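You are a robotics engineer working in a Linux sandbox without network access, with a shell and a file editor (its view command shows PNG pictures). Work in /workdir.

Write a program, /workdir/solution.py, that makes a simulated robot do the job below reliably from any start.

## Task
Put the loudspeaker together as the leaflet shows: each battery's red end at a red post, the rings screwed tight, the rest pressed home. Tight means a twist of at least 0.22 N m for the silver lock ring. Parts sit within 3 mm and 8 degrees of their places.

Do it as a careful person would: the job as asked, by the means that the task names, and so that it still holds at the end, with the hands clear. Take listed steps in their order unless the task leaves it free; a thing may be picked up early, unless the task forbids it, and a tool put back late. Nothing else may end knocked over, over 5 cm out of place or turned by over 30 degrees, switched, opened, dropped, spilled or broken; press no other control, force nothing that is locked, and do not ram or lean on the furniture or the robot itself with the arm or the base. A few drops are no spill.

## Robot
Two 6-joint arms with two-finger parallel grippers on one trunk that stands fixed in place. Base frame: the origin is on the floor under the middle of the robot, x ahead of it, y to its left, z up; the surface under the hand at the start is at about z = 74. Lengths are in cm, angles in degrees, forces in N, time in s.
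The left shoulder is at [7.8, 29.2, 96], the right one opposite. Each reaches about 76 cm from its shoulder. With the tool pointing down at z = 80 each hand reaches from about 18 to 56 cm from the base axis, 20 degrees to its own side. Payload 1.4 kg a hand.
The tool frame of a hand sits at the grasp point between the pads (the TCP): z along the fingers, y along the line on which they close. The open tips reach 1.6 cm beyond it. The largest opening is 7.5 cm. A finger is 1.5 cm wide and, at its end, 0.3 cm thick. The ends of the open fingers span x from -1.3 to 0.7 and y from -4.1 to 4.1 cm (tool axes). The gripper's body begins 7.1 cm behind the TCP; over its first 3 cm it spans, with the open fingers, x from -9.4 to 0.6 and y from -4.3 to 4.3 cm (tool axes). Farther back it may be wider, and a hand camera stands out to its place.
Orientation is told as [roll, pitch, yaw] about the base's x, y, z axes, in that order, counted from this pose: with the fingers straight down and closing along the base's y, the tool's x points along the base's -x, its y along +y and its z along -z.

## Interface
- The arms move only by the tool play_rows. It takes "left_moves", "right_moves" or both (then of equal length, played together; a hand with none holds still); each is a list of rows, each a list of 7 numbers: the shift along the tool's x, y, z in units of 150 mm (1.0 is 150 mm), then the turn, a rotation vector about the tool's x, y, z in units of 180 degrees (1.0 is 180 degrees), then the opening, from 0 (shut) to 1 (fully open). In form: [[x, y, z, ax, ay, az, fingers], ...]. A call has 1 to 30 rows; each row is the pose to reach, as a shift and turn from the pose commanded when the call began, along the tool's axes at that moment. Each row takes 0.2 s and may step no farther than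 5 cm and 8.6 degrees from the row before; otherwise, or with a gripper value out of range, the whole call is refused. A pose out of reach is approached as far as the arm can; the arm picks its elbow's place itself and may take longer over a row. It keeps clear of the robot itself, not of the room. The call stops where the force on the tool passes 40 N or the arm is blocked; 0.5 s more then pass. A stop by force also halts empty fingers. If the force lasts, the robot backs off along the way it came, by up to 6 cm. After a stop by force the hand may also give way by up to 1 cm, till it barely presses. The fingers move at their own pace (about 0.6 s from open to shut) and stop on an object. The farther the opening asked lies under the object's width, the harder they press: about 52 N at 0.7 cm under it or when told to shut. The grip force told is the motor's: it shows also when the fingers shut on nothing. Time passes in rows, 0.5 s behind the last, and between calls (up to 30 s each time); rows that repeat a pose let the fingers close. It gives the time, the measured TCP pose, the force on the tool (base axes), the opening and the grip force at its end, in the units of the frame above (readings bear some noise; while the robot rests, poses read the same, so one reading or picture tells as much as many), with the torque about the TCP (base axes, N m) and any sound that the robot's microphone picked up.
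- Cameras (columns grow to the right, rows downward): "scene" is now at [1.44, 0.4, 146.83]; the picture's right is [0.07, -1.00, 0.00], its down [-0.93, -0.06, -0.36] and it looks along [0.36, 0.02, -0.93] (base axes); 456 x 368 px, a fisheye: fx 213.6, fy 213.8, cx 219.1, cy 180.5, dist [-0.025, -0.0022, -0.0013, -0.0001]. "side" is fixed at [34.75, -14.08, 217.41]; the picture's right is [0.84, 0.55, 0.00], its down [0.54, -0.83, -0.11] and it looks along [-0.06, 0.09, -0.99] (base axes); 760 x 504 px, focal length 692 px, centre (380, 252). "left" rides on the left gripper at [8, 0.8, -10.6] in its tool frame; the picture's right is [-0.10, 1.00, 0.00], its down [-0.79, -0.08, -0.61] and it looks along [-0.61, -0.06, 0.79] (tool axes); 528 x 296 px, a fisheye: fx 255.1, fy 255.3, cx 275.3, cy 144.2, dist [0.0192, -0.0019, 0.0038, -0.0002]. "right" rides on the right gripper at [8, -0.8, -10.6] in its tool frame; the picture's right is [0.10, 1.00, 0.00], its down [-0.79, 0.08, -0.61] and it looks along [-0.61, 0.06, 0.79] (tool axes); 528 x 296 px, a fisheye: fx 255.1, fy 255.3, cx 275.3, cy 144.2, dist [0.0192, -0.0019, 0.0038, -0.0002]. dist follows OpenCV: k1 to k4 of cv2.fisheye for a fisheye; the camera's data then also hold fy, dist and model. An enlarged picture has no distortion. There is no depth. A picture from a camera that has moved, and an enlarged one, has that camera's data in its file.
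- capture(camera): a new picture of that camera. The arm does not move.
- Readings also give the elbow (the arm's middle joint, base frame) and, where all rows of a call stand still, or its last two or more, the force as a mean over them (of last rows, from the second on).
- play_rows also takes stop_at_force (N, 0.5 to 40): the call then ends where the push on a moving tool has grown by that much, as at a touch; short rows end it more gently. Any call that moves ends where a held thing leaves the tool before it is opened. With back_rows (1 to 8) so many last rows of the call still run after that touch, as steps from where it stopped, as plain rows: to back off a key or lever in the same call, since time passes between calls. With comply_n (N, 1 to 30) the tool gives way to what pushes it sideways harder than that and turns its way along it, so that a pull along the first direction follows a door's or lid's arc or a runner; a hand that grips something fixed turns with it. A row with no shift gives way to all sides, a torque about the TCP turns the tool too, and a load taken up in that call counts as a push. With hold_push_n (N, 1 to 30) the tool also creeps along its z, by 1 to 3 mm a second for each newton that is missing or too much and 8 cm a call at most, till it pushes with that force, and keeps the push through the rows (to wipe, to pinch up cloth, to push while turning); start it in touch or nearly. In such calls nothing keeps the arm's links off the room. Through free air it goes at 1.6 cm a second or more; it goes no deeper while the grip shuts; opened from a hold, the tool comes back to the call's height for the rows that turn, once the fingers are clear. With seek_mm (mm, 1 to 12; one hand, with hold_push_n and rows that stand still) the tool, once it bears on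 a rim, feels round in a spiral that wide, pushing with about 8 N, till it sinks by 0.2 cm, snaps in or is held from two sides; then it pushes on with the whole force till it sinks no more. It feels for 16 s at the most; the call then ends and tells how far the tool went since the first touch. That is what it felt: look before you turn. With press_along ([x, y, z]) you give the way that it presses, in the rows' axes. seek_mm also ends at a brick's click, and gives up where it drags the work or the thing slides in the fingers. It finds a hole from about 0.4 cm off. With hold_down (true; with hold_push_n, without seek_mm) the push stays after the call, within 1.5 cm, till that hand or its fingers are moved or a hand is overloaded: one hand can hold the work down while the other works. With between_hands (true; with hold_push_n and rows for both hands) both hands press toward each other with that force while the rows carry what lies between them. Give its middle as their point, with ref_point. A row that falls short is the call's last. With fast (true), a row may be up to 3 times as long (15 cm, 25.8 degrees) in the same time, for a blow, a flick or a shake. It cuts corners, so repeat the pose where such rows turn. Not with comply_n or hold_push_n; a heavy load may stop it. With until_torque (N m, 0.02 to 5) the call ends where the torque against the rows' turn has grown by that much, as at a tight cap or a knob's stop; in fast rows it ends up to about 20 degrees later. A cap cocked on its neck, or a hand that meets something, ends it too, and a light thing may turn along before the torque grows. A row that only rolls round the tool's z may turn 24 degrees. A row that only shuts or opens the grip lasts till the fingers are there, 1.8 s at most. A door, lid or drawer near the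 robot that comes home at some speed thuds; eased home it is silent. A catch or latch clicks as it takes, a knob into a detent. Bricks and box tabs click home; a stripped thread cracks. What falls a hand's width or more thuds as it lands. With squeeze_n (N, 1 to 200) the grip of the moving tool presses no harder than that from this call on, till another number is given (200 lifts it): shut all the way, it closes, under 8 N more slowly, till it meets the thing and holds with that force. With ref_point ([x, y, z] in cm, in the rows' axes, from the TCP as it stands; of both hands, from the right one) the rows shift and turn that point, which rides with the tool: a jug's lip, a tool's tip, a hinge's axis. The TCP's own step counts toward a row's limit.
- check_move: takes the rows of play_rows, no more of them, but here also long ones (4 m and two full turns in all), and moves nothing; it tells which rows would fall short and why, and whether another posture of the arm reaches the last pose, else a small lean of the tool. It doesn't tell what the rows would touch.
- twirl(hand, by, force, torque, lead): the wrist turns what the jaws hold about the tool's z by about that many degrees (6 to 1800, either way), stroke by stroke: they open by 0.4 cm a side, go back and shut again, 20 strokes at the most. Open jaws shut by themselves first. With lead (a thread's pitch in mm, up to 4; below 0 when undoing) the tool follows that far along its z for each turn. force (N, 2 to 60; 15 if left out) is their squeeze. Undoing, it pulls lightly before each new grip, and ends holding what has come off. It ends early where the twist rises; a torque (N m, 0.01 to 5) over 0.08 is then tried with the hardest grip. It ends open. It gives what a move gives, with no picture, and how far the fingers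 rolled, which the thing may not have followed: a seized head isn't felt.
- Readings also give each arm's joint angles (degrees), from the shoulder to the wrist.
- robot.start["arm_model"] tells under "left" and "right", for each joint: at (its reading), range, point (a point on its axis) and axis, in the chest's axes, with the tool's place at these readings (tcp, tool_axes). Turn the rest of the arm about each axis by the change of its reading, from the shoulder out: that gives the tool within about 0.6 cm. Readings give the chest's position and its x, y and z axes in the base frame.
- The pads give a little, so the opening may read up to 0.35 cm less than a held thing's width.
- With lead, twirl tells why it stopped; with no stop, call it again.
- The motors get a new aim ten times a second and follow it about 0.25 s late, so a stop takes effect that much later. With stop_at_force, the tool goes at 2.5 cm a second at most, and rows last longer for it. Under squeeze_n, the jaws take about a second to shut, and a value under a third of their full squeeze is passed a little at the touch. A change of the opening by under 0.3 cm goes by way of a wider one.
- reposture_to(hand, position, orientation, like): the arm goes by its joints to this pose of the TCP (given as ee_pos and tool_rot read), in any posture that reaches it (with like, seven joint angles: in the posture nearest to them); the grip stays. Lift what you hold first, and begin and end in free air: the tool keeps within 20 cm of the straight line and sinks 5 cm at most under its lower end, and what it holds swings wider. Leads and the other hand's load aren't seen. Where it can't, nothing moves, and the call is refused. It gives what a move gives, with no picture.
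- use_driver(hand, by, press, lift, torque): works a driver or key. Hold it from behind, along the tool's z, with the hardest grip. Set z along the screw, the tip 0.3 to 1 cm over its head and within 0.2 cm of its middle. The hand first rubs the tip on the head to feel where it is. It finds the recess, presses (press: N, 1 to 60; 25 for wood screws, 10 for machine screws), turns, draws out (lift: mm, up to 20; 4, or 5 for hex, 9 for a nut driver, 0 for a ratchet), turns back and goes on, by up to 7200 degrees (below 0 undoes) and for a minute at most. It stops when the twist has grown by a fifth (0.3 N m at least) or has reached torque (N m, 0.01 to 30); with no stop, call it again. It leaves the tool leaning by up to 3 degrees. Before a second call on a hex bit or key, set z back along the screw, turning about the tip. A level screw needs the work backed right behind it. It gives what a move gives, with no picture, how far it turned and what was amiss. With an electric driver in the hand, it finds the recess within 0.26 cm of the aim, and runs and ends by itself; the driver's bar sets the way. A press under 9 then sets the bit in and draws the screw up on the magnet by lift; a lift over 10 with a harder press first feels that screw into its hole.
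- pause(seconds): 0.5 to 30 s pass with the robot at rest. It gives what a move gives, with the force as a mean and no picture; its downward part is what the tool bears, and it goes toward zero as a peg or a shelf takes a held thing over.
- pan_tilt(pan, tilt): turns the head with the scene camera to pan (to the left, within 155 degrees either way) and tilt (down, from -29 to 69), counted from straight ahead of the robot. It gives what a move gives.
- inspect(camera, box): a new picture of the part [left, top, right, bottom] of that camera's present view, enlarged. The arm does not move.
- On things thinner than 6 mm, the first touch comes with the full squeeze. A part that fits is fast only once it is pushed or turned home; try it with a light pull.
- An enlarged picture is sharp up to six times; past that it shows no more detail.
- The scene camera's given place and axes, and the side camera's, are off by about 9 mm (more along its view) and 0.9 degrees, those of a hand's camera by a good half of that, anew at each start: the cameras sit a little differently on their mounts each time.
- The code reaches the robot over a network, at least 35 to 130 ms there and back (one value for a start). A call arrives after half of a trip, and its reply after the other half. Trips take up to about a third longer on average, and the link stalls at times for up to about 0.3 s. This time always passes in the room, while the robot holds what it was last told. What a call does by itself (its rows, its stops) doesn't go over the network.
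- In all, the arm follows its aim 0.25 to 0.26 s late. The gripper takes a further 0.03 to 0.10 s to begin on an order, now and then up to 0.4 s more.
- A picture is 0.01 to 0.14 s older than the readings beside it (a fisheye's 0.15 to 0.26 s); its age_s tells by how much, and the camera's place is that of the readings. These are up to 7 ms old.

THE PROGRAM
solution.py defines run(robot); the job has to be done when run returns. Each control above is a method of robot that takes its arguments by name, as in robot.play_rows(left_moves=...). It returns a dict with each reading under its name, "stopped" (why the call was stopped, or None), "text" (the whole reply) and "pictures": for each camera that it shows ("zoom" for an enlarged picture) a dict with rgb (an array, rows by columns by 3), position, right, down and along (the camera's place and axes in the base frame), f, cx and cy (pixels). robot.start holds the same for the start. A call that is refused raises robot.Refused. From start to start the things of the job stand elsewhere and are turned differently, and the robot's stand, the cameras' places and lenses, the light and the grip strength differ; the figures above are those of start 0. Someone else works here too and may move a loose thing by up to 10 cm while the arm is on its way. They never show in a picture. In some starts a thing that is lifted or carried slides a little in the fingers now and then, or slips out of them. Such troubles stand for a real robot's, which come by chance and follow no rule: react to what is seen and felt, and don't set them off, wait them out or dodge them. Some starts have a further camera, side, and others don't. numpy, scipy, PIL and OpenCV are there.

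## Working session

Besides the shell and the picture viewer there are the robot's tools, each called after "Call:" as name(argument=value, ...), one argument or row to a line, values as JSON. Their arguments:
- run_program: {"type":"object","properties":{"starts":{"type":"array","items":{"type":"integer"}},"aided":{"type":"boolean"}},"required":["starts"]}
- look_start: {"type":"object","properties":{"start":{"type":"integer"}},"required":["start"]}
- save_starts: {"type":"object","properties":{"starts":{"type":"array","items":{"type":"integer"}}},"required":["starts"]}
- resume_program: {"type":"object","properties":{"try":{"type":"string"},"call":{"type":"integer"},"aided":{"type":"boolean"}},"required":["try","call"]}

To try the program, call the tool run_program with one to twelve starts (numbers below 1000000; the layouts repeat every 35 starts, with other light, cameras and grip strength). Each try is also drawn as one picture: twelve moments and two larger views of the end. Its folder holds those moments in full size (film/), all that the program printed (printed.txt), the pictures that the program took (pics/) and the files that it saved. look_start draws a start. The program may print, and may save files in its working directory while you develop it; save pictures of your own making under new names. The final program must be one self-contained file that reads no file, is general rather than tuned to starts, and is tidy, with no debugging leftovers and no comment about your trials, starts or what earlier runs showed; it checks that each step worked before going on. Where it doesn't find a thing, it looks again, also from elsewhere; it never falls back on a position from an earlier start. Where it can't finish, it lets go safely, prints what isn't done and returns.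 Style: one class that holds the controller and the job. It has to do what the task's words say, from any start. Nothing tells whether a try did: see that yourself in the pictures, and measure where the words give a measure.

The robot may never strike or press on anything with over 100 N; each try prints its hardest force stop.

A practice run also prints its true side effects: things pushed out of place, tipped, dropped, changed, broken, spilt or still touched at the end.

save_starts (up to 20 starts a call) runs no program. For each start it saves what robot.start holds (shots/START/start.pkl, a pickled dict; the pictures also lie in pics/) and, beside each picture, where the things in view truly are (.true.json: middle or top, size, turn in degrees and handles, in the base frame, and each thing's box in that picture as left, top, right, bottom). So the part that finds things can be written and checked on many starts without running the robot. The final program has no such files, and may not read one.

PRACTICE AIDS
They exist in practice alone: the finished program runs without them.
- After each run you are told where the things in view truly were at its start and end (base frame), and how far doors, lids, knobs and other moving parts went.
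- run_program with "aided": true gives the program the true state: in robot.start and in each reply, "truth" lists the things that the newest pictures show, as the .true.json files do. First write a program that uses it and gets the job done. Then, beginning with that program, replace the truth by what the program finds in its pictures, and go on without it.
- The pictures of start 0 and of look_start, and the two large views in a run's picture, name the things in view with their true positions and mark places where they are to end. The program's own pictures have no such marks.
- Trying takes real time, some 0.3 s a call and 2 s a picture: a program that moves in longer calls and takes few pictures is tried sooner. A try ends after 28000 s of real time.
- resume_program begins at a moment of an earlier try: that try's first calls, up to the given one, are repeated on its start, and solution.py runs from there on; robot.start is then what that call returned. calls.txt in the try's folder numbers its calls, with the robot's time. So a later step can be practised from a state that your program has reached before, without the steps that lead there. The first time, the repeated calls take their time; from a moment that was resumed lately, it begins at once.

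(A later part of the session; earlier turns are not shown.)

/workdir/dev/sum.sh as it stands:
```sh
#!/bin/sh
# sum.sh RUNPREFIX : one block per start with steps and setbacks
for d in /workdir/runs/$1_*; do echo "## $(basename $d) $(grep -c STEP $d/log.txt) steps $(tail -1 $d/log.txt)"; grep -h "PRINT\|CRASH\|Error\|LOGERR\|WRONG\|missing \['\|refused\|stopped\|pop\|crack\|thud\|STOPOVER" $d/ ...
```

```bash
cd /workdir; N=14 W=130 dev/sum.sh 019
```

```text
## 019_start10 16 steps [1221 2298s] END real 5322 cpu 595
[92]  the battery does not sit right.
[100]  the battery is not in its place.
[226]  the battery does not go in.
[482]  !! stopped in row 10 (right hand): the held thing left the tool; the commanded pose is now the measured one
[482]  the arm was stopped.
[711]  !! heard: pop
[737]  the grille is not where it was.
[755]  the grip on the grille missed.
[764] search_bench missing [] WRONG grille [-24. -20.6 0.3] d 1.0 tilt 25/0
[774]  the grip on the grille missed.
[782] search_bench missing [] WRONG grille [-24.6 -18.1 0.1] d 1.0 tilt 20/0
[794]  the grip on the grille missed.
[810]  !! stopped in row 6 (right hand): the force on the tool passed its limit at 40 N (the readings are from after the stop); th
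[812]  the grip on the grille missed.
## 019_start12 12 steps [912 2599s] END real 5710 cpu 1494
[11] search_bench missing [] WRONG grille [-22.4 26.4 1.] d 0.8 tilt 25/24
[29] choose left cost 27.4 w 2.0 STOPOVER ROUGH from [-25.5 -8.6 -0.2] tilt 90 pick lean 38 roll -10 yaw -135 place False cpu 55
[58] choose left cost 23.2 w 2.0 STOPOVER ROUGH from [-24.1 7.4 -0.2] tilt 91 pick lean 5 roll -24 yaw -82 place False cpu 43
[61]  the battery is not where it was.
[68] search_bench missing [] WRONG grille [-22.4 26.4 1.] d 0.8 tilt 25/24
[245]  !! stopped in row 5 (left hand): the held thing left the tool; the commanded pose is now the measured one
[245]  the arm was stopped.
[253] search_bench missing [] WRONG grille [-22.4 26.4 1.] d 0.8 tilt 25/23
[253] choose left cost 30.4 w 4.7 STOPOVER from [9.6 0.3 0.6] tilt 59 pick lean 20 roll -17 yaw 29 place lean 19 roll -9 yaw -95 c
[327]  the arm was stopped.
[336] search_bench missing [] WRONG grille [-22.4 26.4 1.] d 0.8 tilt 25/23
[677]  !! heard: thud, thud
[678]  the grip on the tweeter missed.
[686] search_bench missing ['tweeter'] 
## 019_start14 16 steps [1234 2461s] END real 5703 cpu 808
[214]  !! stopped in row 14 (right hand): the held thing left the tool; the commanded pose is now the measured one
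[214]  the arm was stopped.
[324]  !! stopped in row 5 (right hand): the held thing left the tool; the commanded pose is now the measured one
[324]  the arm was stopped.
[618]  the grille is not in its place.
[630]  the grille is not in its place.
[893]  !! heard: pop
[913] choose right cost 37.3 w 5.8 STOPOVER from [11.2 -20.2 -0.4] tilt 90 pick lean 36 roll -0 yaw 36 place lean 36 roll 0 yaw -6
[1050]  the bumper does not go in.
[1069] search_bench missing [] WRONG bumper [-17.2 16.4 1.6] d 0.1 tilt 1/180
[1071] choose left cost 41.1 w 5.8 STOPOVER from [-17.1 16.4 1.7] tilt 179 pick lean 42 roll 0 yaw -0 place lean -22 roll 0 yaw 30
[1226]  the bumper does not go in.
[1234] PRINT time limit
## 019_start15 16 steps [706 1296s] END real 2811 cpu 282
[706] PRINT The loudspeaker is assembled.
## 019_start17 16 steps [869 1661s] END real 4093 cpu 523
[590] choose left cost 39.3 w 2.2 STOPOVER from [10. 21.9 -0.2] tilt 81 pick lean 14 roll 9 yaw -89 place lean 4 roll 9 yaw -0 cpu
[650]  the tube is not in its place.
[869] PRINT The loudspeaker is assembled.
## 019_start18 16 steps [1018 1835s] END real 4385 cpu 434
[11] search_bench missing [] WRONG bumper [8.8 -11.5 0.7] d 0.2 tilt 10/0
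[685]  !! stopped in row 3 (left hand): the arm was blocked (hand on something outside); the commanded pose is now the measured on
[831] choose right cost 55.7 w 5.8 STOPOVER from [8.9 -11.7 0.6] tilt 162 pick lean 42 roll -4 yaw -2 place lean -40 roll 0 yaw 15
[955]  the bumper does not go in.
[1010]  !! heard: pop
[1018] PRINT The loudspeaker is assembled.
## 019_start19 16 steps [1014 1945s] END real 4459 cpu 492
[11] search_bench missing [] WRONG tweeter [8.7 26.2 -0.] d 0.3 tilt 59/70
[39]  the grip on the battery missed.
[47] search_bench missing [] WRONG tweeter [8.7 26.2 -0.] d 0.3 tilt 59/70
[158]  !! stopped in row 13 (right hand): the held thing left the tool; the commanded pose is now the measured one
[158]  the arm was stopped.
[167] search_bench missing [] WRONG tweeter [8.7 26.2 -0.] d 0.3 tilt 59/69
[167] choose left cost 20.6 w 6.2 STOPOVER ROUGH from [-5.3 -7.7 0.9] tilt 89 pick lean 20 roll -10 yaw -13 place False cpu 46
[178]  the grip on the battery missed.
[185] search_bench missing [] WRONG tweeter [8.7 26.2 -0.] d 0.3 tilt 59/69
[646] choose left cost 35.0 w 2.3 STOPOVER from [8.7 26.2 -0.] tilt 59 pick lean 36 roll 11 yaw 1 place lean 26 roll 9 yaw -57 cpu
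[871]  !! heard: pop
[895]  !! stopped in row 3 (left hand): the force on the tool passed its limit at 40 N (the readings are from after the stop); the
[899]  the bumper is not in its place.
[1014] PRINT The loudspeaker is assembled.
## 019_start2 16 steps [884 1825s] END real 4288 cpu 594
[11] search_bench missing ['board'] 
[137] search_bench missing ['board'] 
[137] search_bench missing ['board'] 
[801]  the bumper is not in its place.
[884] PRINT The loudspeaker is assembled.
## 019_start3 13 steps [841 1710s] END real 5022 cpu 954
[11] search_bench missing [] WRONG grille [-22.5 -28.2 0.6] d 0.6 tilt 28/19 | WRONG tube [6.2 7.8 1.3] d 0.6 tilt 26/0
[33]  the tube is not where it was.
[41] search_bench missing [] WRONG grille [-22.5 -28.2 0.6] d 0.6 tilt 28/19 | WRONG tube [1. -11.5 1.5] d 20.1 tilt 97/0
[122]  the case is not recognised.
[149]  !! stopped in row 3 (left hand): the arm was blocked (hand on something outside); the commanded pose is now the measured on
[245]  the board does not sit in the fingers as it should.
[443] choose right cost 32.4 w 5.6 STOPOVER from [8.3 -25.1 0.9] tilt 23 pick lean 43 roll -3 yaw -10 place lean 40 roll 0 yaw -0 
[665]  !! stopped in row 3 (right hand): the arm was blocked (hand on something outside); the commanded pose is now the measured o
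[679]  !! stopped in row 3 (right hand): the arm was blocked (hand on something outside); the commanded pose is now the measured o
[683]  the tweeter does not sit right.
[702]  !! stopped in row 3 (left hand): the arm was blocked (hand on something outside); the commanded pose is now the measured on
[711]  the tweeter is not where it was.
[719] search_bench missing ['tube'] WRONG tweeter [4.5 9. 1.1] d 8.1 tilt 78/0
[719]  the tweeter cannot be gripped as it lies.
## 019_start4 16 steps [1229 2506s] END real 5701 cpu 829
[45]  the grip on the bumper missed.
[584]  the tweeter is not where it was.
[592] search_bench missing [] WRONG tweeter [4.1 5.9 1.] d 31.4 tilt 1/0
[665]  !! stopped in row 3 (left hand): the arm was blocked (hand on something outside); the commanded pose is now the measured on
[689]  the tweeter cannot be gripped as it lies.
[697] choose right cost 24.5 w 2.3 STOPOVER from [-0.6 -25.1 0.9] tilt 0 pick lean 18 roll -0 yaw -0 place lean 18 roll -0 yaw -0 
[1012] choose right cost 42.6 w 3.2 STOPOVER from [10.9 -13.6 -0.2] tilt 91 pick lean 46 roll -1 yaw 29 place lean 48 roll 0 yaw 3
[1016] choose right cost 18.9 w 3.8 STOPOVER ROUGH from [11.2 -13.8 -0.4] tilt 89 pick lean 45 roll 0 yaw 20 place False cpu 8
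[1020]  the bumper is not where it was.
[1028] choose right cost 46.0 w 3.2 STOPOVER from [10.9 -13.6 -0.2] tilt 91 pick lean 46 roll -1 yaw 29 place lean 48 roll 0 yaw 3
[1030] choose right cost 22.3 w 3.2 STOPOVER ROUGH from [11.2 -13.8 -0.4] tilt 91 pick lean 45 roll -0 yaw 30 place False cpu 10
[1095]  !! heard: pop
[1102]  !! stopped in row 30 (right hand): the held thing left the tool; the commanded pose is now the measured one
[1102]  the arm was stopped.
## 019_start6 16 steps [754 1504s] END real 3535 cpu 420
[11] search_bench missing [] WRONG tube [8.1 26.8 -0.] d 1.5 tilt 0/0
[195] choose left cost 33.5 w 4.7 STOPOVER from [-24.8 17.8 0.6] tilt 59 pick lean -13 roll -0 yaw 2 place lean -13 roll -9 yaw 65
[497] choose right cost 38.0 w 2.3 STOPOVER from [-22.6 -29. -0.] tilt 70 pick lean -20 roll 6 yaw -4 place lean -20 roll -9 yaw 9
[754] PRINT The loudspeaker is assembled.
## 019_start7 16 steps [1064 2130s] END real 5129 cpu 723
[11] search_bench missing [] WRONG grille [-22.4 23.6 1.] d 0.8 tilt 12/22 | WRONG grille [-22.6 -20.3 1.1] d 0.9 tilt 15/21 | WRO
[29] choose right cost 18.0 w 1.8 STOPOVER ROUGH from [-17.8 -8.5 0.9] tilt 89 pick lean -0 roll 16 yaw 90 place False cpu 52
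[305] choose right cost 27.5 w 4.7 STOPOVER from [10.9 -14.7 0.6] tilt 58 pick lean 14 roll -0 yaw 6 place lean 59 roll -0 yaw 80 
[610]  the arm was stopped.
[612] PRINT While clearing the right hand: the arm was stopped.
[614] PRINT While clearing the right hand: the arm was stopped.
[616] PRINT While clearing the right hand: the arm was stopped.
[620] search_bench missing ['bumper'] WRONG tube [-22.5 28.4 -0.1] d 23.8 tilt 77/0 | WRONG bumper [-19.7 -27.9 2.] d 0.9 tilt 25/
[623]  the grille is not where it was.
[640] PRINT While clearing the right hand: the grille is not where it was.
[649] search_bench missing [] WRONG tube [-22.5 28.4 -0.1] d 23.8 tilt 77/0 | WRONG bumper [-19.7 -27.9 2.] d 0.9 tilt 25/0
[756]  the tube cannot be gripped as it lies.
[765] search_bench missing [] WRONG bumper [-19.7 -27.9 2.] d 0.9 tilt 25/0 | WRONG tube [0.4 5.9 7.2] d 15.2 tilt 82/0
[767]  the tube is not where it was.
```

```bash
cd /workdir; ls; wc -l src/*.py dev/*.py | tail -40; ls -d */ | head -50; cat dev/brief.sh; cat dev/sum.sh
```

```text
__pycache__
dev
dumptruth.py
kin0.py
mk.sh
pics
runs
shots
solution.py
src
start0
tile.py
v.png
v2.png
     6 dev/crops.py
   135 dev/debug.py
    10 dev/e1.py
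    30 dev/e2.py
   206 dev/e3.py
   126 dev/e4.py
    25 dev/e5.py
    49 dev/e6.py
    15 dev/e7.py
     2 dev/e8.py
    22 dev/e9.py
    44 dev/fingerba.py
    22 dev/flip.py
    26 dev/inhand.py
     8 dev/jl.py
    60 dev/kitba.py
    24 dev/kitset.py
    35 dev/lagfit.py
     9 dev/lagfit2.py
    49 dev/models.py
    12 dev/names.py
    35 dev/off.py
    47 dev/partba.py
    17 dev/phase.py
    11 dev/plot.py
    20 dev/ringw.py
    35 dev/s1.py
    10 dev/showlog.py
     4 dev/sub.py
    11 dev/t.py
    20 dev/t2.py
    14 dev/t3.py
    16 dev/t4.py
    23 dev/t5.py
    15 dev/t6.py
    13 dev/t7.py
    12 dev/t8.py
    20 dev/tol.py
    26 dev/vis.py
  4006 total
__pycache__/
dev/
pics/
runs/
shots/
src/
start0/
#!/bin/sh
# brief.sh RUN [from] [to] : condensed log ; X=regex to leave out
f=/workdir/runs/$1/log.txt
awk -v a=${2:-0} -v b=${3:-99999} '/^\[[0-9]/{n=substr($1,2)+0} n>=a && n<=b' $f | grep -v "${X:-fix_on_kit\|calibrate}" | sed 's/ [0-9]*s\]/]/; s/\([ []-*\)0\./\1./g; s/\(settle [0-9]*\) err \[\([^ ]* [^ ]* [^ ]*\).*/\1 \2/' | cut -c1-${W:-150}
#!/bin/sh
# sum.sh RUNPREFIX : one block per start with steps and setbacks
for d in /workdir/runs/$1_*; do echo "## $(basename $d) $(grep -c STEP $d/log.txt) steps $(tail -1 $d/log.txt)"; grep -h "PRINT\|CRASH\|Error\|LOGERR\|WRONG\|missing \['\|refused\|stopped\|pop\|crack\|thud\|STOPOVER" $d/log.txt | grep -v "^\[[0-9]* [0-9]*s\] pick" | sed 's/ [0-9]*s\]/]/; s/PRINT Setback://' | cut -c1-${W:-110} | head -${N:-8}; done
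```

```bash
cd /workdir; cat src/30_parts.py src/35_planning.py
```

```text
# ---------------------------------------------------------------- the kit

TABLE, MAT, TABLE_EDGE, LEAFLET = 74.0, 75.1, -28.5, 20.5
BAY, COLLAR, DECK = 6.62, 7.1, 3.6
PINS = [(2.47, 9.97), (2.47, -9.97)]
PEGS = [(1.71, 1.8), (0.61, -1.8)]
SHAFT, PORT, TWEETER_HOLES = (-1.4, 0), (1.4, 0), [(0, 2.75), (0, -2.75)]
# Boxes on both sides of the jig's middle line: range ahead, range aside, height over the mat.
FIXTURES = [((-21.45, 7.5), (0, 29.9), 0.0), ((-19.1, -18.6), (6.4, 10.6), 0.45), ((-17.0, -16.5), (6.4, 10.6), 0.45),
            ((-19.3, -16.3), (0, 1.8), 0.8), ((-1.3, 24), (31.9, 70), 5.6), ((1, 22), (35, 70), 9.0)]


def case_solids():
    solids = [block(DARK, (5.97, 24.52), 0, 0.38, corner=0.5), block(DARK, (5.97, 21), 0.38, 2.38, corner=0.5),
              block(AIR, (5.44, 20.47), 0.38, 2.38, corner=0.24)]
    for side, pin, peg in zip((1, -1), PINS, PEGS):
        bay = (0, side * BAY)
        solids += [block(DARK, (3.53, 0.33), 0.38, 2.84, (0, side * 11.4)),
                   block(DARK, (2.52, 7.08), 0.38, 1.02, bay), block(AIR, (2.02, 6.58), 0.38, 1.02, bay),
                   block(DARK, (4.02, 0.54), 0.38, 0.78, (0, side * 1.8)), rod(LIGHT, 0.24, 0.78, 1.5, peg, 0.1),
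                   rod(DARK, 0.5, 0.38, 2.38, pin), rod(DARK, 0.195, 2.38, 3.02, pin, 0.1)]
        for end in (1, -1):
            solids += [block(METAL, (1.2, 0.22), 1.02, 1.89, (0, side * BAY + end * 3.4)),
                       block(LIGHT, (0.586, 2.775), 0, 0.325, (end * 3.353, side * 11.458)),
                       block(LIGHT, (2.2, 0.586), 0, 0.325, (end * 1.96, side * 12.553))]
    return solids


def baffle_solids():
    solids = [lathe(TEAL, [(0.48, 0), (0.55, 0.07), (0.55, 1.13), (0.48, 1.2)], core=(2.45, 9.95))]
    for at in (0, COLLAR), (0, -COLLAR):
        solids += [rod(TEAL, 2.366, 1.2, 2.0, at, 0.07), lathe(AIR, [(2.12, 0), (2.12, 1.93), (2.19, 2.001)], at)]
    for radius, places in (0.8, TWEETER_HOLES + [PORT]), (0.324, [SHAFT]), (0.23, PINS):
        solids += [lathe(AIR, [(radius, 0), (radius, 1.13), (radius + 0.07, 1.201)], at) for at in places]
    return solids


def board_solids():
    return [block(BLUE, (4.4, 5.0), 0, 0.16, corner=0.285), *(rod(AIR, 0.25, 0, 0.16, at) for at in PEGS),
            block(METAL, (1.38, 1.38), 0.16, 1.39, SHAFT), rod(METAL, 0.293, 1.39, 4.0, SHAFT, 0.08),
            rod(METAL, 0.32, 0.16, 0.91, (-0.5, 1.8)), rod(METAL, 0.32, 0.16, 0.91, (-1.4, 1.8)),
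            block(DARK, (0.98, 0.98), 0.16, 0.23, (0.5, 0))]


SOLIDS = {
    'case': case_solids(),
    'battery': [lathe(PURPLE, [(0.815, 0.02), (0.905, 0.11), (0.905, 4.85)]), rod(RED, 0.905, 4.85, 6.38, bevel=0.09),
                paint(rod(METAL, 0.8, 0, 0.1)), paint(rod(METAL, 0.8, 6.3, 6.4)), rod(METAL, 0.353, 6.3, 6.49)],
    'board': board_solids(),
    'baffle': baffle_solids(),
    'woofer': [lathe(METAL, [(1.19, 0), (1.27, 0.08), (1.27, 0.8)]),
               lathe(DARK, [(1.34, 0.8), (2.22, 1.7), (2.22, 1.92), (2.37, 1.921), (2.37, 2.53), (2.3, 2.6)]),
               rod(AIR, 1.99, 2.41, 2.6), lathe(AIR, [(0.555, 2.1), (1.605, 2.41)]), paint(rod(YELLOW, 1.605, 2.0, 2.42)),
               paint(rod(DARK, 0.555, 2.0, 2.42))],
    'ring': [rod(METAL, 2.8, 0, 1.9, bevel=0.07),
             lathe(AIR, [(2.53, 0), (2.53, 1.3), (2.14, 1.301), (2.14, 1.54), (2.41, 1.541), (2.41, 1.9)])],
    'grille': [lathe(DARK, [(2.285, 0), (2.365, 0.08), (2.365, 0.9), (2.265, 1.0)])],
    'tweeter': [lathe(DARK, [(0.695, 0), (0.795, 0.1), (0.795, 1.0)]), rod(ORANGE, 1.143, 1.0, 1.9, bevel=0.08),
                paint(rod(METAL, 1.2, 1.8, 1.9)), rod(DARK, 0.739, 1.8, 1.9)],
    'tube': [lathe(LIGHT, [(0.72, 0), (0.8, 0.08), (0.8, 1.42), (1.0, 1.421), (1.0, 2.2)]),
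             lathe(AIR, [(0.59, 0), (0.59, 2.04), (0.75, 2.201)]), paint(rod(DARK, 0.68, 0.1, 2.0))],
    'knob': [rod(YELLOW, 0.88, 0, 1.5, bevel=0.1), rod(AIR, 0.32, 0, 1.1)],
    'bumper': [block(ORANGE, (5.8, 1.6), 0, 3.2, corner=0.42), block(AIR, (3.8, 0.54), 0, 2.6)],
    'bumper with seam': [lathe(ORANGE, [(0.42, 0), (0.42, 2.7), (0.417, 2.703), (0.416, 2.706), (0.416, 3.2)],
                               core=(2.48, 0.38)), block(AIR, (3.8, 0.54), 0, 2.6)],
}


@lru_cache(None)
def shape_of(kind):
    return build_shape(SOLIDS[kind], 0.2 if kind in ('case', 'baffle') else 0.1)


def middle_of(thing):
    return apply(thing.pose, shape_of(thing.kind).middle)


def hold(width, centre, reach, closing=Y, bearings=(0,), cost=0.0):
    """Two opposite patches that the pads can pinch; `reach` is their half size, across and along."""
    frames = [shift(centre) @ turn(Z, bearing) @ swing(Y, closing) for bearing in bearings]
    return Record(width=width, frames=frames, reach=reach, cost=cost)


def part(marks, seats, entry, snug, holds, spins=36, rests=(0, 180), let_go=0.0, push=10.0, presses=(), twist=2.0,
         mouth=None):
    """What the job needs to know of a kind of part.

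    `marks` are its telling colours, `rests` the tilts at which it can lie and `spins` its symmetry.
    Heights over the seat: at `entry` it first meets the kit, at `mouth` (if that is lower) its own
    hole or blade, under `snug` it is well in, and from `let_go` it may be released and pushed home at
    its `presses`.  It is set in with up to `push` newtons, lined up within `twist` degrees.
    """
    return Record(marks=marks, seats=seats, entry=entry, snug=snug, holds=holds, rests=rests, let_go=let_go, push=push,
                  presses=presses, twist=twist, mouth=mouth or entry,
                  spins=np.array([turn(Z, 360 * k / spins) for k in range(spins)]))


def press(point, opening=0.0, closing=None):
    """A place where the two fingertips push a part home, and the line they must then lie on, if any."""
    return Record(point=np.array(point, float), opening=opening, closing=closing)


ALL_ROUND, BOTH_WAYS = range(0, 360, 15), (0, 180)
PARTS = {
    'battery': part([PURPLE, RED], [shift(0, y, 1.3) @ turn(X, 90) @ shift(0, 0, -3.25) for y in (BAY, -BAY)], 1.4, 0.8,
                    [hold(1.8, (0, 0, 3.25), (0, 1.2)), hold(6.5, (0, 0, 3.25), (0.5, 0.5), Z, BOTH_WAYS, 3)],
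                    rests=(90,), let_go=0.8, push=5, presses=[press((0, 0.83, 3.25), 0.7, X)], twist=1.5),
    'board': part([BLUE], [shift(0, 0, 0.8)], 0.75, 0.25, [hold(0.59, (*SHAFT, 2.8), (0, 1.1), bearings=ALL_ROUND)],
                  spins=1, rests=(0,), push=4, twist=1.0),
    'baffle': part([TEAL], [shift(0, 0, 2.4)], 2.4, 0.35,
                   [hold(4.73, (0, y, 1.6), (0, 0.33), bearings=ALL_ROUND) for y in (COLLAR, -COLLAR)],
                   spins=1, rests=(0,), push=5, presses=[press((0.8, y, 1.2)) for y in (4.1, -4.1)], twist=0.4),
    'woofer': part([DARK, YELLOW], [shift(0, y, 2.5) for y in (COLLAR, -COLLAR)], 1.0, 0.35,
                   [hold(4.7, (0, 0, 2.26), (0, 0.28)), hold(2.5, (0, 0, 0.42), (0, 0.35), cost=2)],
                   rests=(0, 59, 180), let_go=0.25, push=4),
    'ring': part([], [shift(0, y, 3.8) for y in (COLLAR, -COLLAR)], 1.3, 0.65, [hold(5.6, (0, 0, 0.95), (0, 0.85))],
                 rests=(0, 90, 180), push=4),
    'grille': part([DARK], [shift(0, y, 5.33) for y in (COLLAR, -COLLAR)], 0.4, 0.42, [hold(4.7, (0, 0, 0.5), (0, 0.4))],
                   rests=(0, 90), push=6, presses=[press((0, 0, 1.0), 2.0)]),
    'tweeter': part([ORANGE, DARK], [shift(*at, DECK - 1.0) for at in TWEETER_HOLES], 1.0, 0.55,
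                    [hold(2.3, (0, 0, 1.42), (0, 0.4)), hold(1.6, (0, 0, 0.52), (0, 0.42), cost=2),
                     hold(1.9, (0, 0, 0.95), (0.5, 0.5), Z, BOTH_WAYS, 2)],
                    rests=(0, 70, 180), let_go=0.5, presses=[press((0, 0, 1.9), 1.5)]),
    'tube': part([], [shift(*PORT, DECK - 1.42)], 1.42, 0.85,
                 [hold(2.0, (0, 0, 1.8), (0, 0.38)), hold(2.2, (0, 0, 1.1), (0.55, 0.55), Z, BOTH_WAYS, 2)],
                 rests=(0, 81, 180), let_go=0.8, presses=[press((0, 0, 2.2), 1.45)]),
    'knob': part([YELLOW], [shift(*SHAFT, 3.72)], 1.05, 0.55,
                 [hold(1.76, (0, 0, 0.72), (0, 0.65)), hold(1.5, (0, 0, 0.75), (0.5, 0.5), Z, BOTH_WAYS, 2)],
                 rests=(0, 90, 180), let_go=0.5, presses=[press((0, 0, 1.5), 0.3)]),
    'bumper': part([ORANGE], [shift(0, y, 0.4) for y in (11.42, -11.42)], 3.2, 1.55,
                   [hold(1.6, (0, 0, 1.6), (2.4, 1.5)), hold(5.8, (0, 0, 1.6), (0.4, 1.5), X, cost=0.5),
                    hold(3.2, (0, 0, 1.6), (2.4, 0.7), Z, BOTH_WAYS, 1)],
                   spins=2, rests=(0, 90, 180), let_go=1.5, presses=[press((0, 0, 3.2))], twist=1.0, mouth=2.44),
}


# ---------------------------------------------------------------- heights and clearance

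CELL = 0.125
MAP_CORNER, MAP_SIZE = np.array([0.0, -70.0]), (760, 1120)
MARGINS = (0.04, 0.15, 0.3, 0.6, 1.2, 2.4)
CROWDING = (np.inf, 3.0, 1.0, 0.4, 0.15, 0.0)
PLATFORM_FRONT, PLATFORM_TOP = 16.9, 85.4


def cells_of(points):
    cell = ((points[..., :2] - MAP_CORNER) / CELL).astype(np.int32)
    return cell[..., 0].clip(0, MAP_SIZE[0] - 1), cell[..., 1].clip(0, MAP_SIZE[1] - 1)


def widened(heights, radius):
    size = 2 * int(round(radius / CELL)) + 1
    return cv2.dilate(heights, cv2.getStructuringElement(cv2.MORPH_ELLIPSE, (size, size)))


def relief(ground, things):
    """Height maps of the ground with the things on it, one for each margin of safety."""
    sure, loose = ground.copy(), np.zeros_like(ground)
    for thing in things:
        points = apply(thing.pose, shape_of(thing.kind).skin)
        np.maximum.at(sure if thing.seated else loose, cells_of(points), points[:, 2])
    heights = np.maximum(sure, widened(loose, 0.25))
    return np.array([widened(heights, margin) + np.float32(margin) for margin in MARGINS])


def gaps(heights, tools, points):
    """The least height of points, carried by each of a stack of tool poses, over a height map."""
    spots = np.einsum('nij,pj->npi', tools[:, :3, :3].astype(np.float32), points.astype(np.float32), optimize=True)
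    spots += tools[:, None, :3, 3].astype(np.float32)
    return (spots[..., 2] - heights[cells_of(spots)]).min(1)


def crowding_cost(arm, maps, tools, narrow, wide):
    """How close the hand comes to anything at each pose; infinite where it would touch."""
    cost = np.zeros(len(tools))
    for points, spare in zip(hand_points(arm, narrow, wide), (0, 2)):
        near = np.flatnonzero(np.isfinite(cost))
        for level in range(4 - spare // 2, -1, -1):
            near = near[gaps(maps[level + spare], tools[near], points) < 0] if len(near) else near
            cost[near] += CROWDING[level]
    return cost


def body_clearance(hand, tools):
    """How far a hand keeps from the robot's platform and from its own shoulder."""
    x, y, z = np.moveaxis(tools[..., :3, :3] @ HAND_CORNERS.T + tools[..., :3, 3:], -2, 0)
    platform = np.maximum(x - PLATFORM_FRONT + (y / 30) ** 2, z - PLATFORM_TOP)
    return np.minimum(np.minimum(platform, x - 5), np.hypot(x - 6, y - 30 * SIDES[hand]) - 5.8).min(-1)


def posture_cost(arm, tools):
    """How awkward each of a stack of tool poses is for an arm; infinite where it is out of reach."""
    true = solve_joints(arm.name, shift(-arm.errors[BASE]) @ tools)
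    read = true - joint_errors(arm, true)
    room = np.minimum(read - JOINT_LOW, JOINT_HIGH - read)
    room[:, 2] = np.minimum(room[:, 2], true[:, 2] - JOINT_LOW[2])
    cost = np.sum((1 - room / [12, 12, 35, 12, 12, 25]).clip(0) ** 2 * [2, 2, 4, 2, 2, 2], -1)
    lean = np.degrees(np.arcsin(-tools[:, 2, 0].clip(-1, 1)))
    cost += ((lean - 12) / 22) ** 2 + (tools[:, 2, 1] / 0.3) ** 2 + ((12 - room[:, 2]) / 4).clip(0) ** 2
    cost[(room.min(-1) < 2) | (tools[:, 2, 2] > -0.45)] = np.inf
    near = np.flatnonzero(np.isfinite(cost) & (tools[:, 0, 3] < 42))
    clearance = np.minimum(body_clearance(arm.name, forward(arm.name, read[near])),
                           body_clearance(arm.name, tools[near]) + 2)
    cost[near] += np.where(clearance < 1.9, np.inf, np.interp(clearance, (1.9, 3.2, 5), (7, 1.5, 0)))
    return cost


def way_out(tools):
    """The direction in which the jaws leave a thing: as nearly upward as their faces allow."""
    closing = tools[..., :3, 1]
    return unit(Z - closing * closing[..., 2:])


def blindness_cost(arm, maps, tools, above):
    """How deep the line from the camera, in the poses above, to the grasp runs through things or the platform."""
    eyes, aims = (above @ arm.mount)[:, :3, 3], tools[:, :3, 3] + tools[:, :3, 2]
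    lines = aims + np.linspace(0.08, 0.95, 15)[:, None, None] * (eyes - aims)
    in_platform = np.minimum(PLATFORM_FRONT + 0.5 - lines[..., 0], PLATFORM_TOP - lines[..., 2])
    return 2.5 * np.maximum(maps[0][cells_of(lines)] - lines[..., 2], in_platform).max(0).clip(0, 2)


def mishap_cost(arm, tools):
    """What counts against poses like those in which the arm has met a setback in this step."""
    cost = np.zeros(len(tools))
    for pose in arm.mishaps:
        unlikeness = 3 - np.sum(tools[:, :3, :3] * pose[:3, :3], (1, 2))
        cost += 4 * np.exp(-unlikeness / 0.19) * (np.linalg.norm(tools[:, :3, 3] - pose[:3, 3], axis=1) < 7)
    return cost


def stance_cost(arm, maps, tools, width, spare):
    """The cost of working at each tool pose with the jaws `spare` wider than a thing."""
    above = tools.copy()
    above[:, :3, 3] += 2.5 * way_out(tools)
    cost = np.maximum(posture_cost(arm, tools), posture_cost(arm, above))
    able = np.flatnonzero(np.isfinite(cost))
    cost[able] += crowding_cost(arm, maps, tools[able], width, min(width + spare, 7.5))
    able = np.flatnonzero(np.isfinite(cost))
    cost[able] += blindness_cost(arm, maps, tools[able], above[able]) + mishap_cost(arm, tools[able])
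    return cost


# ---------------------------------------------------------------- grasps

FINGERTIP = np.array([0.45, 0, 1.6])
ATTITUDES = np.array([tool_attitude(yaw, tilt, roll) for yaw in range(-120, 121, 10)
                      for tilt in range(0, 61, 5) for roll in (0, -8, 8, -16, 16, -24, 24)])


@lru_cache(None)
def grasps_of(kind):
    """Ways to hold a part: tool poses in its frame, with their widths and costs."""
    specks = shape_of(kind).specks
    tools, widths, costs = [], [], []
    for pinch in PARTS[kind].holds:
        across, along = pinch.reach
        patch = np.array([(x, 0, z) for x in np.linspace(-across, across, 15 if across else 1)
                          for z in np.linspace(-along, along, 15)])
        for swung in range(-180, 180, 6 if len(pinch.frames) < 3 else 9):
            attitude = turn(Y, swung) @ TOOL_DOWN
            for tool, cost in pinches(attitude, patch, pinch.reach):
                for frame in pinch.frames:
                    local = apply(inverse(frame @ tool), specks)
                    beside = np.abs(local[:, 1]) - pinch.width / 2
                    if not np.any((beside > 0.08) & (beside < 2) & (depth_in_finger(local) > -0.15)):
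                        tools.append(frame @ tool)
                        widths.append(pinch.width)
                        costs.append(1.5 * (cost + pinch.cost))
    return Record(tools=np.array(tools), widths=np.array(widths), costs=np.array(costs), rough=False)


def pinches(attitude, patch, reach):
    """Places of the tool, at one attitude, at which the pads cover enough of a patch."""
    found = {}
    for down in (Z, -Z, X, -X):
        ahead = -down @ attitude[:3, 2]
        if ahead < 0.55:
            continue
        aside = np.cross(Y, down)
        tip = attitude[:3, :3] @ [0.05 - 0.45 * down @ attitude[:3, 0], 0, 1.6]
        half, broad = np.abs(down)[[0, 2]] @ reach, np.abs(aside)[[0, 2]] @ reach
        for offset in (0,) if broad < 1 else (0, broad - 0.6, 0.6 - broad):
            for depth in (0.3, 0.45, 0.6, 0.8, 1.1, 1.5):
                tool = shift(down * (half - depth) + aside * offset - tip) @ attitude
                local = apply(inverse(tool), patch)
                inside = depth_in_finger(local) * (local[:, 0] > -1.0)
                if inside.max() > 0.15 and depth < 2 * half + 0.85:
                    span = length(np.ptp(local[inside > 0.05], axis=0))
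                    cost = 0.12 / inside.max() ** 2 * 0.5 + 0.5 / (span + 0.1) + 0.2 * abs(offset)
                    found[depth, offset, tuple(down)] = tool, cost
    return found.values()


def facing_axes(kind, closings):
    """For directions in a part's frame, the nearest ones along which jaws lie flat on it."""
    sideways = closings * [1, 1, 0]
    if len(PARTS[kind].spins) < 3:
        sideways *= np.abs(sideways) == np.abs(sideways).max(-1, keepdims=True)
    endwise = np.abs(closings[..., 2:]) > np.linalg.norm(sideways, axis=-1, keepdims=True)
    return unit(np.where(endwise, closings * Z, sideways))


def rough_grasps(arm, thing):
    """Grasps with the jaws askew to a part, for one that lies where no square grasp reaches."""
    shape = shape_of(thing.kind)
    size, top = shape.high - shape.low, apply(thing.pose, shape.points)[:, 2].max()
    lengthwise = np.eye(3)[size.argmax()] * (size.max() - np.median(size)) / 2
    aims = apply(thing.pose, shape.middle + np.outer((0, -1, 1), lengthwise))
    aims = np.vstack([aims, np.maximum(aims, [-np.inf, -np.inf, top - 0.55])])
    tools = np.vstack([shift(aim) @ ATTITUDES @ shift(-0.1, 0, -1.3) for aim in aims])
    costs = np.repeat([6, 7, 7, 7.5, 8.5, 8.5], len(ATTITUDES))
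    postures, tools = posture_cost(arm, tools), inverse(thing.pose) @ tools
    closings = tools[:, :3, 1]
    skew = np.degrees(np.arccos(np.sum(closings * facing_axes(thing.kind, closings), 1).clip(0, 1)))
    costs = costs + (skew / 16) ** 2
    best = np.argsort(postures + costs)[:min(600, np.isfinite(postures).sum())]
    tools, costs = tools[best], costs[best]
    local = np.einsum('nji,npj->npi', tools[:, :3, :3], shape.specks - tools[:, None, :3, 3])
    sides = np.where(depth_in_finger(local) > -0.25, local[..., 1], np.nan)
    low, high = np.fmin.reduce(sides, 1), np.fmax.reduce(sides, 1)
    tools[:, :3, 3] += tools[:, :3, 1] * (low + high)[:, None] / 2
    fits = high - low < 6.2
    return Record(tools=tools[fits], widths=np.ceil(5 * (high - low)[fits]) / 5, costs=costs[fits], rough=True)


def squared(kind, grip):
    """The pose of a part in the hand once the jaws have turned it square to them."""
    face = grip[:3, :3] @ facing_axes(kind, grip[1, :3])
    grip = shift(Z) @ swing(face, Y) @ shift(-Z) @ grip
    return shift(0, -apply(grip, shape_of(kind).middle)[1], 0) @ grip


# ---------------------------------------------------------------- seating

HANDY_SPOTS = [(33, 0), (44, 0), (34, 20), (34, -20), (46, 20), (46, -20)]
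DETOUR = 12.0
PATIENCE = 4500.0
NUDGES = [(0, 0), (0, 0), (0.13, 0), (-0.13, 0), (0, 0.1), (0, -0.1)]
SCREW_STEP, THREAD, TIGHT = 8, 730, 0.34


def open_way(grasps, costs):
    """A way that leaves it for later where the part is laid down."""
    return Record(grasps=grasps, costs=costs, poses=[None] * len(costs), final=np.zeros(len(costs), bool))


def wiggles(force):
    """Rows of sideways force and of twist that work a caught part into its seat."""
    steps = np.arange(16)
    sways = np.c_[np.cos(steps * np.pi / 4), np.sin(steps * np.pi / 4), 0.08 * np.sin(steps * np.pi / 4)]
    return [*(force * sways * np.minimum((steps + 2) / 8, 1)[:, None]), (0, 0, 0), (0, 0, 0)]


def deviation(kind, pose, seat):
    """How far a part is beside its seat and over it, and by how many degrees it is turned."""
    middle = shape_of(kind).middle
    off = apply(pose, middle) - apply(seat, middle)
    spins = PARTS[kind].spins
    degrees = angle(pose[:3, 2], seat[:3, 2]) if len(spins) > 2 else min(apart(pose, spun)[1] for spun in seat @ spins)
    return length(off[:2]), off[2], degrees


def nearly_seated(kind, pose, seat):
    aside, high, degrees = deviation(kind, pose, seat)
    return aside < 0.6 and high < max(PARTS[kind].entry, 0.5) and degrees < 15
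```

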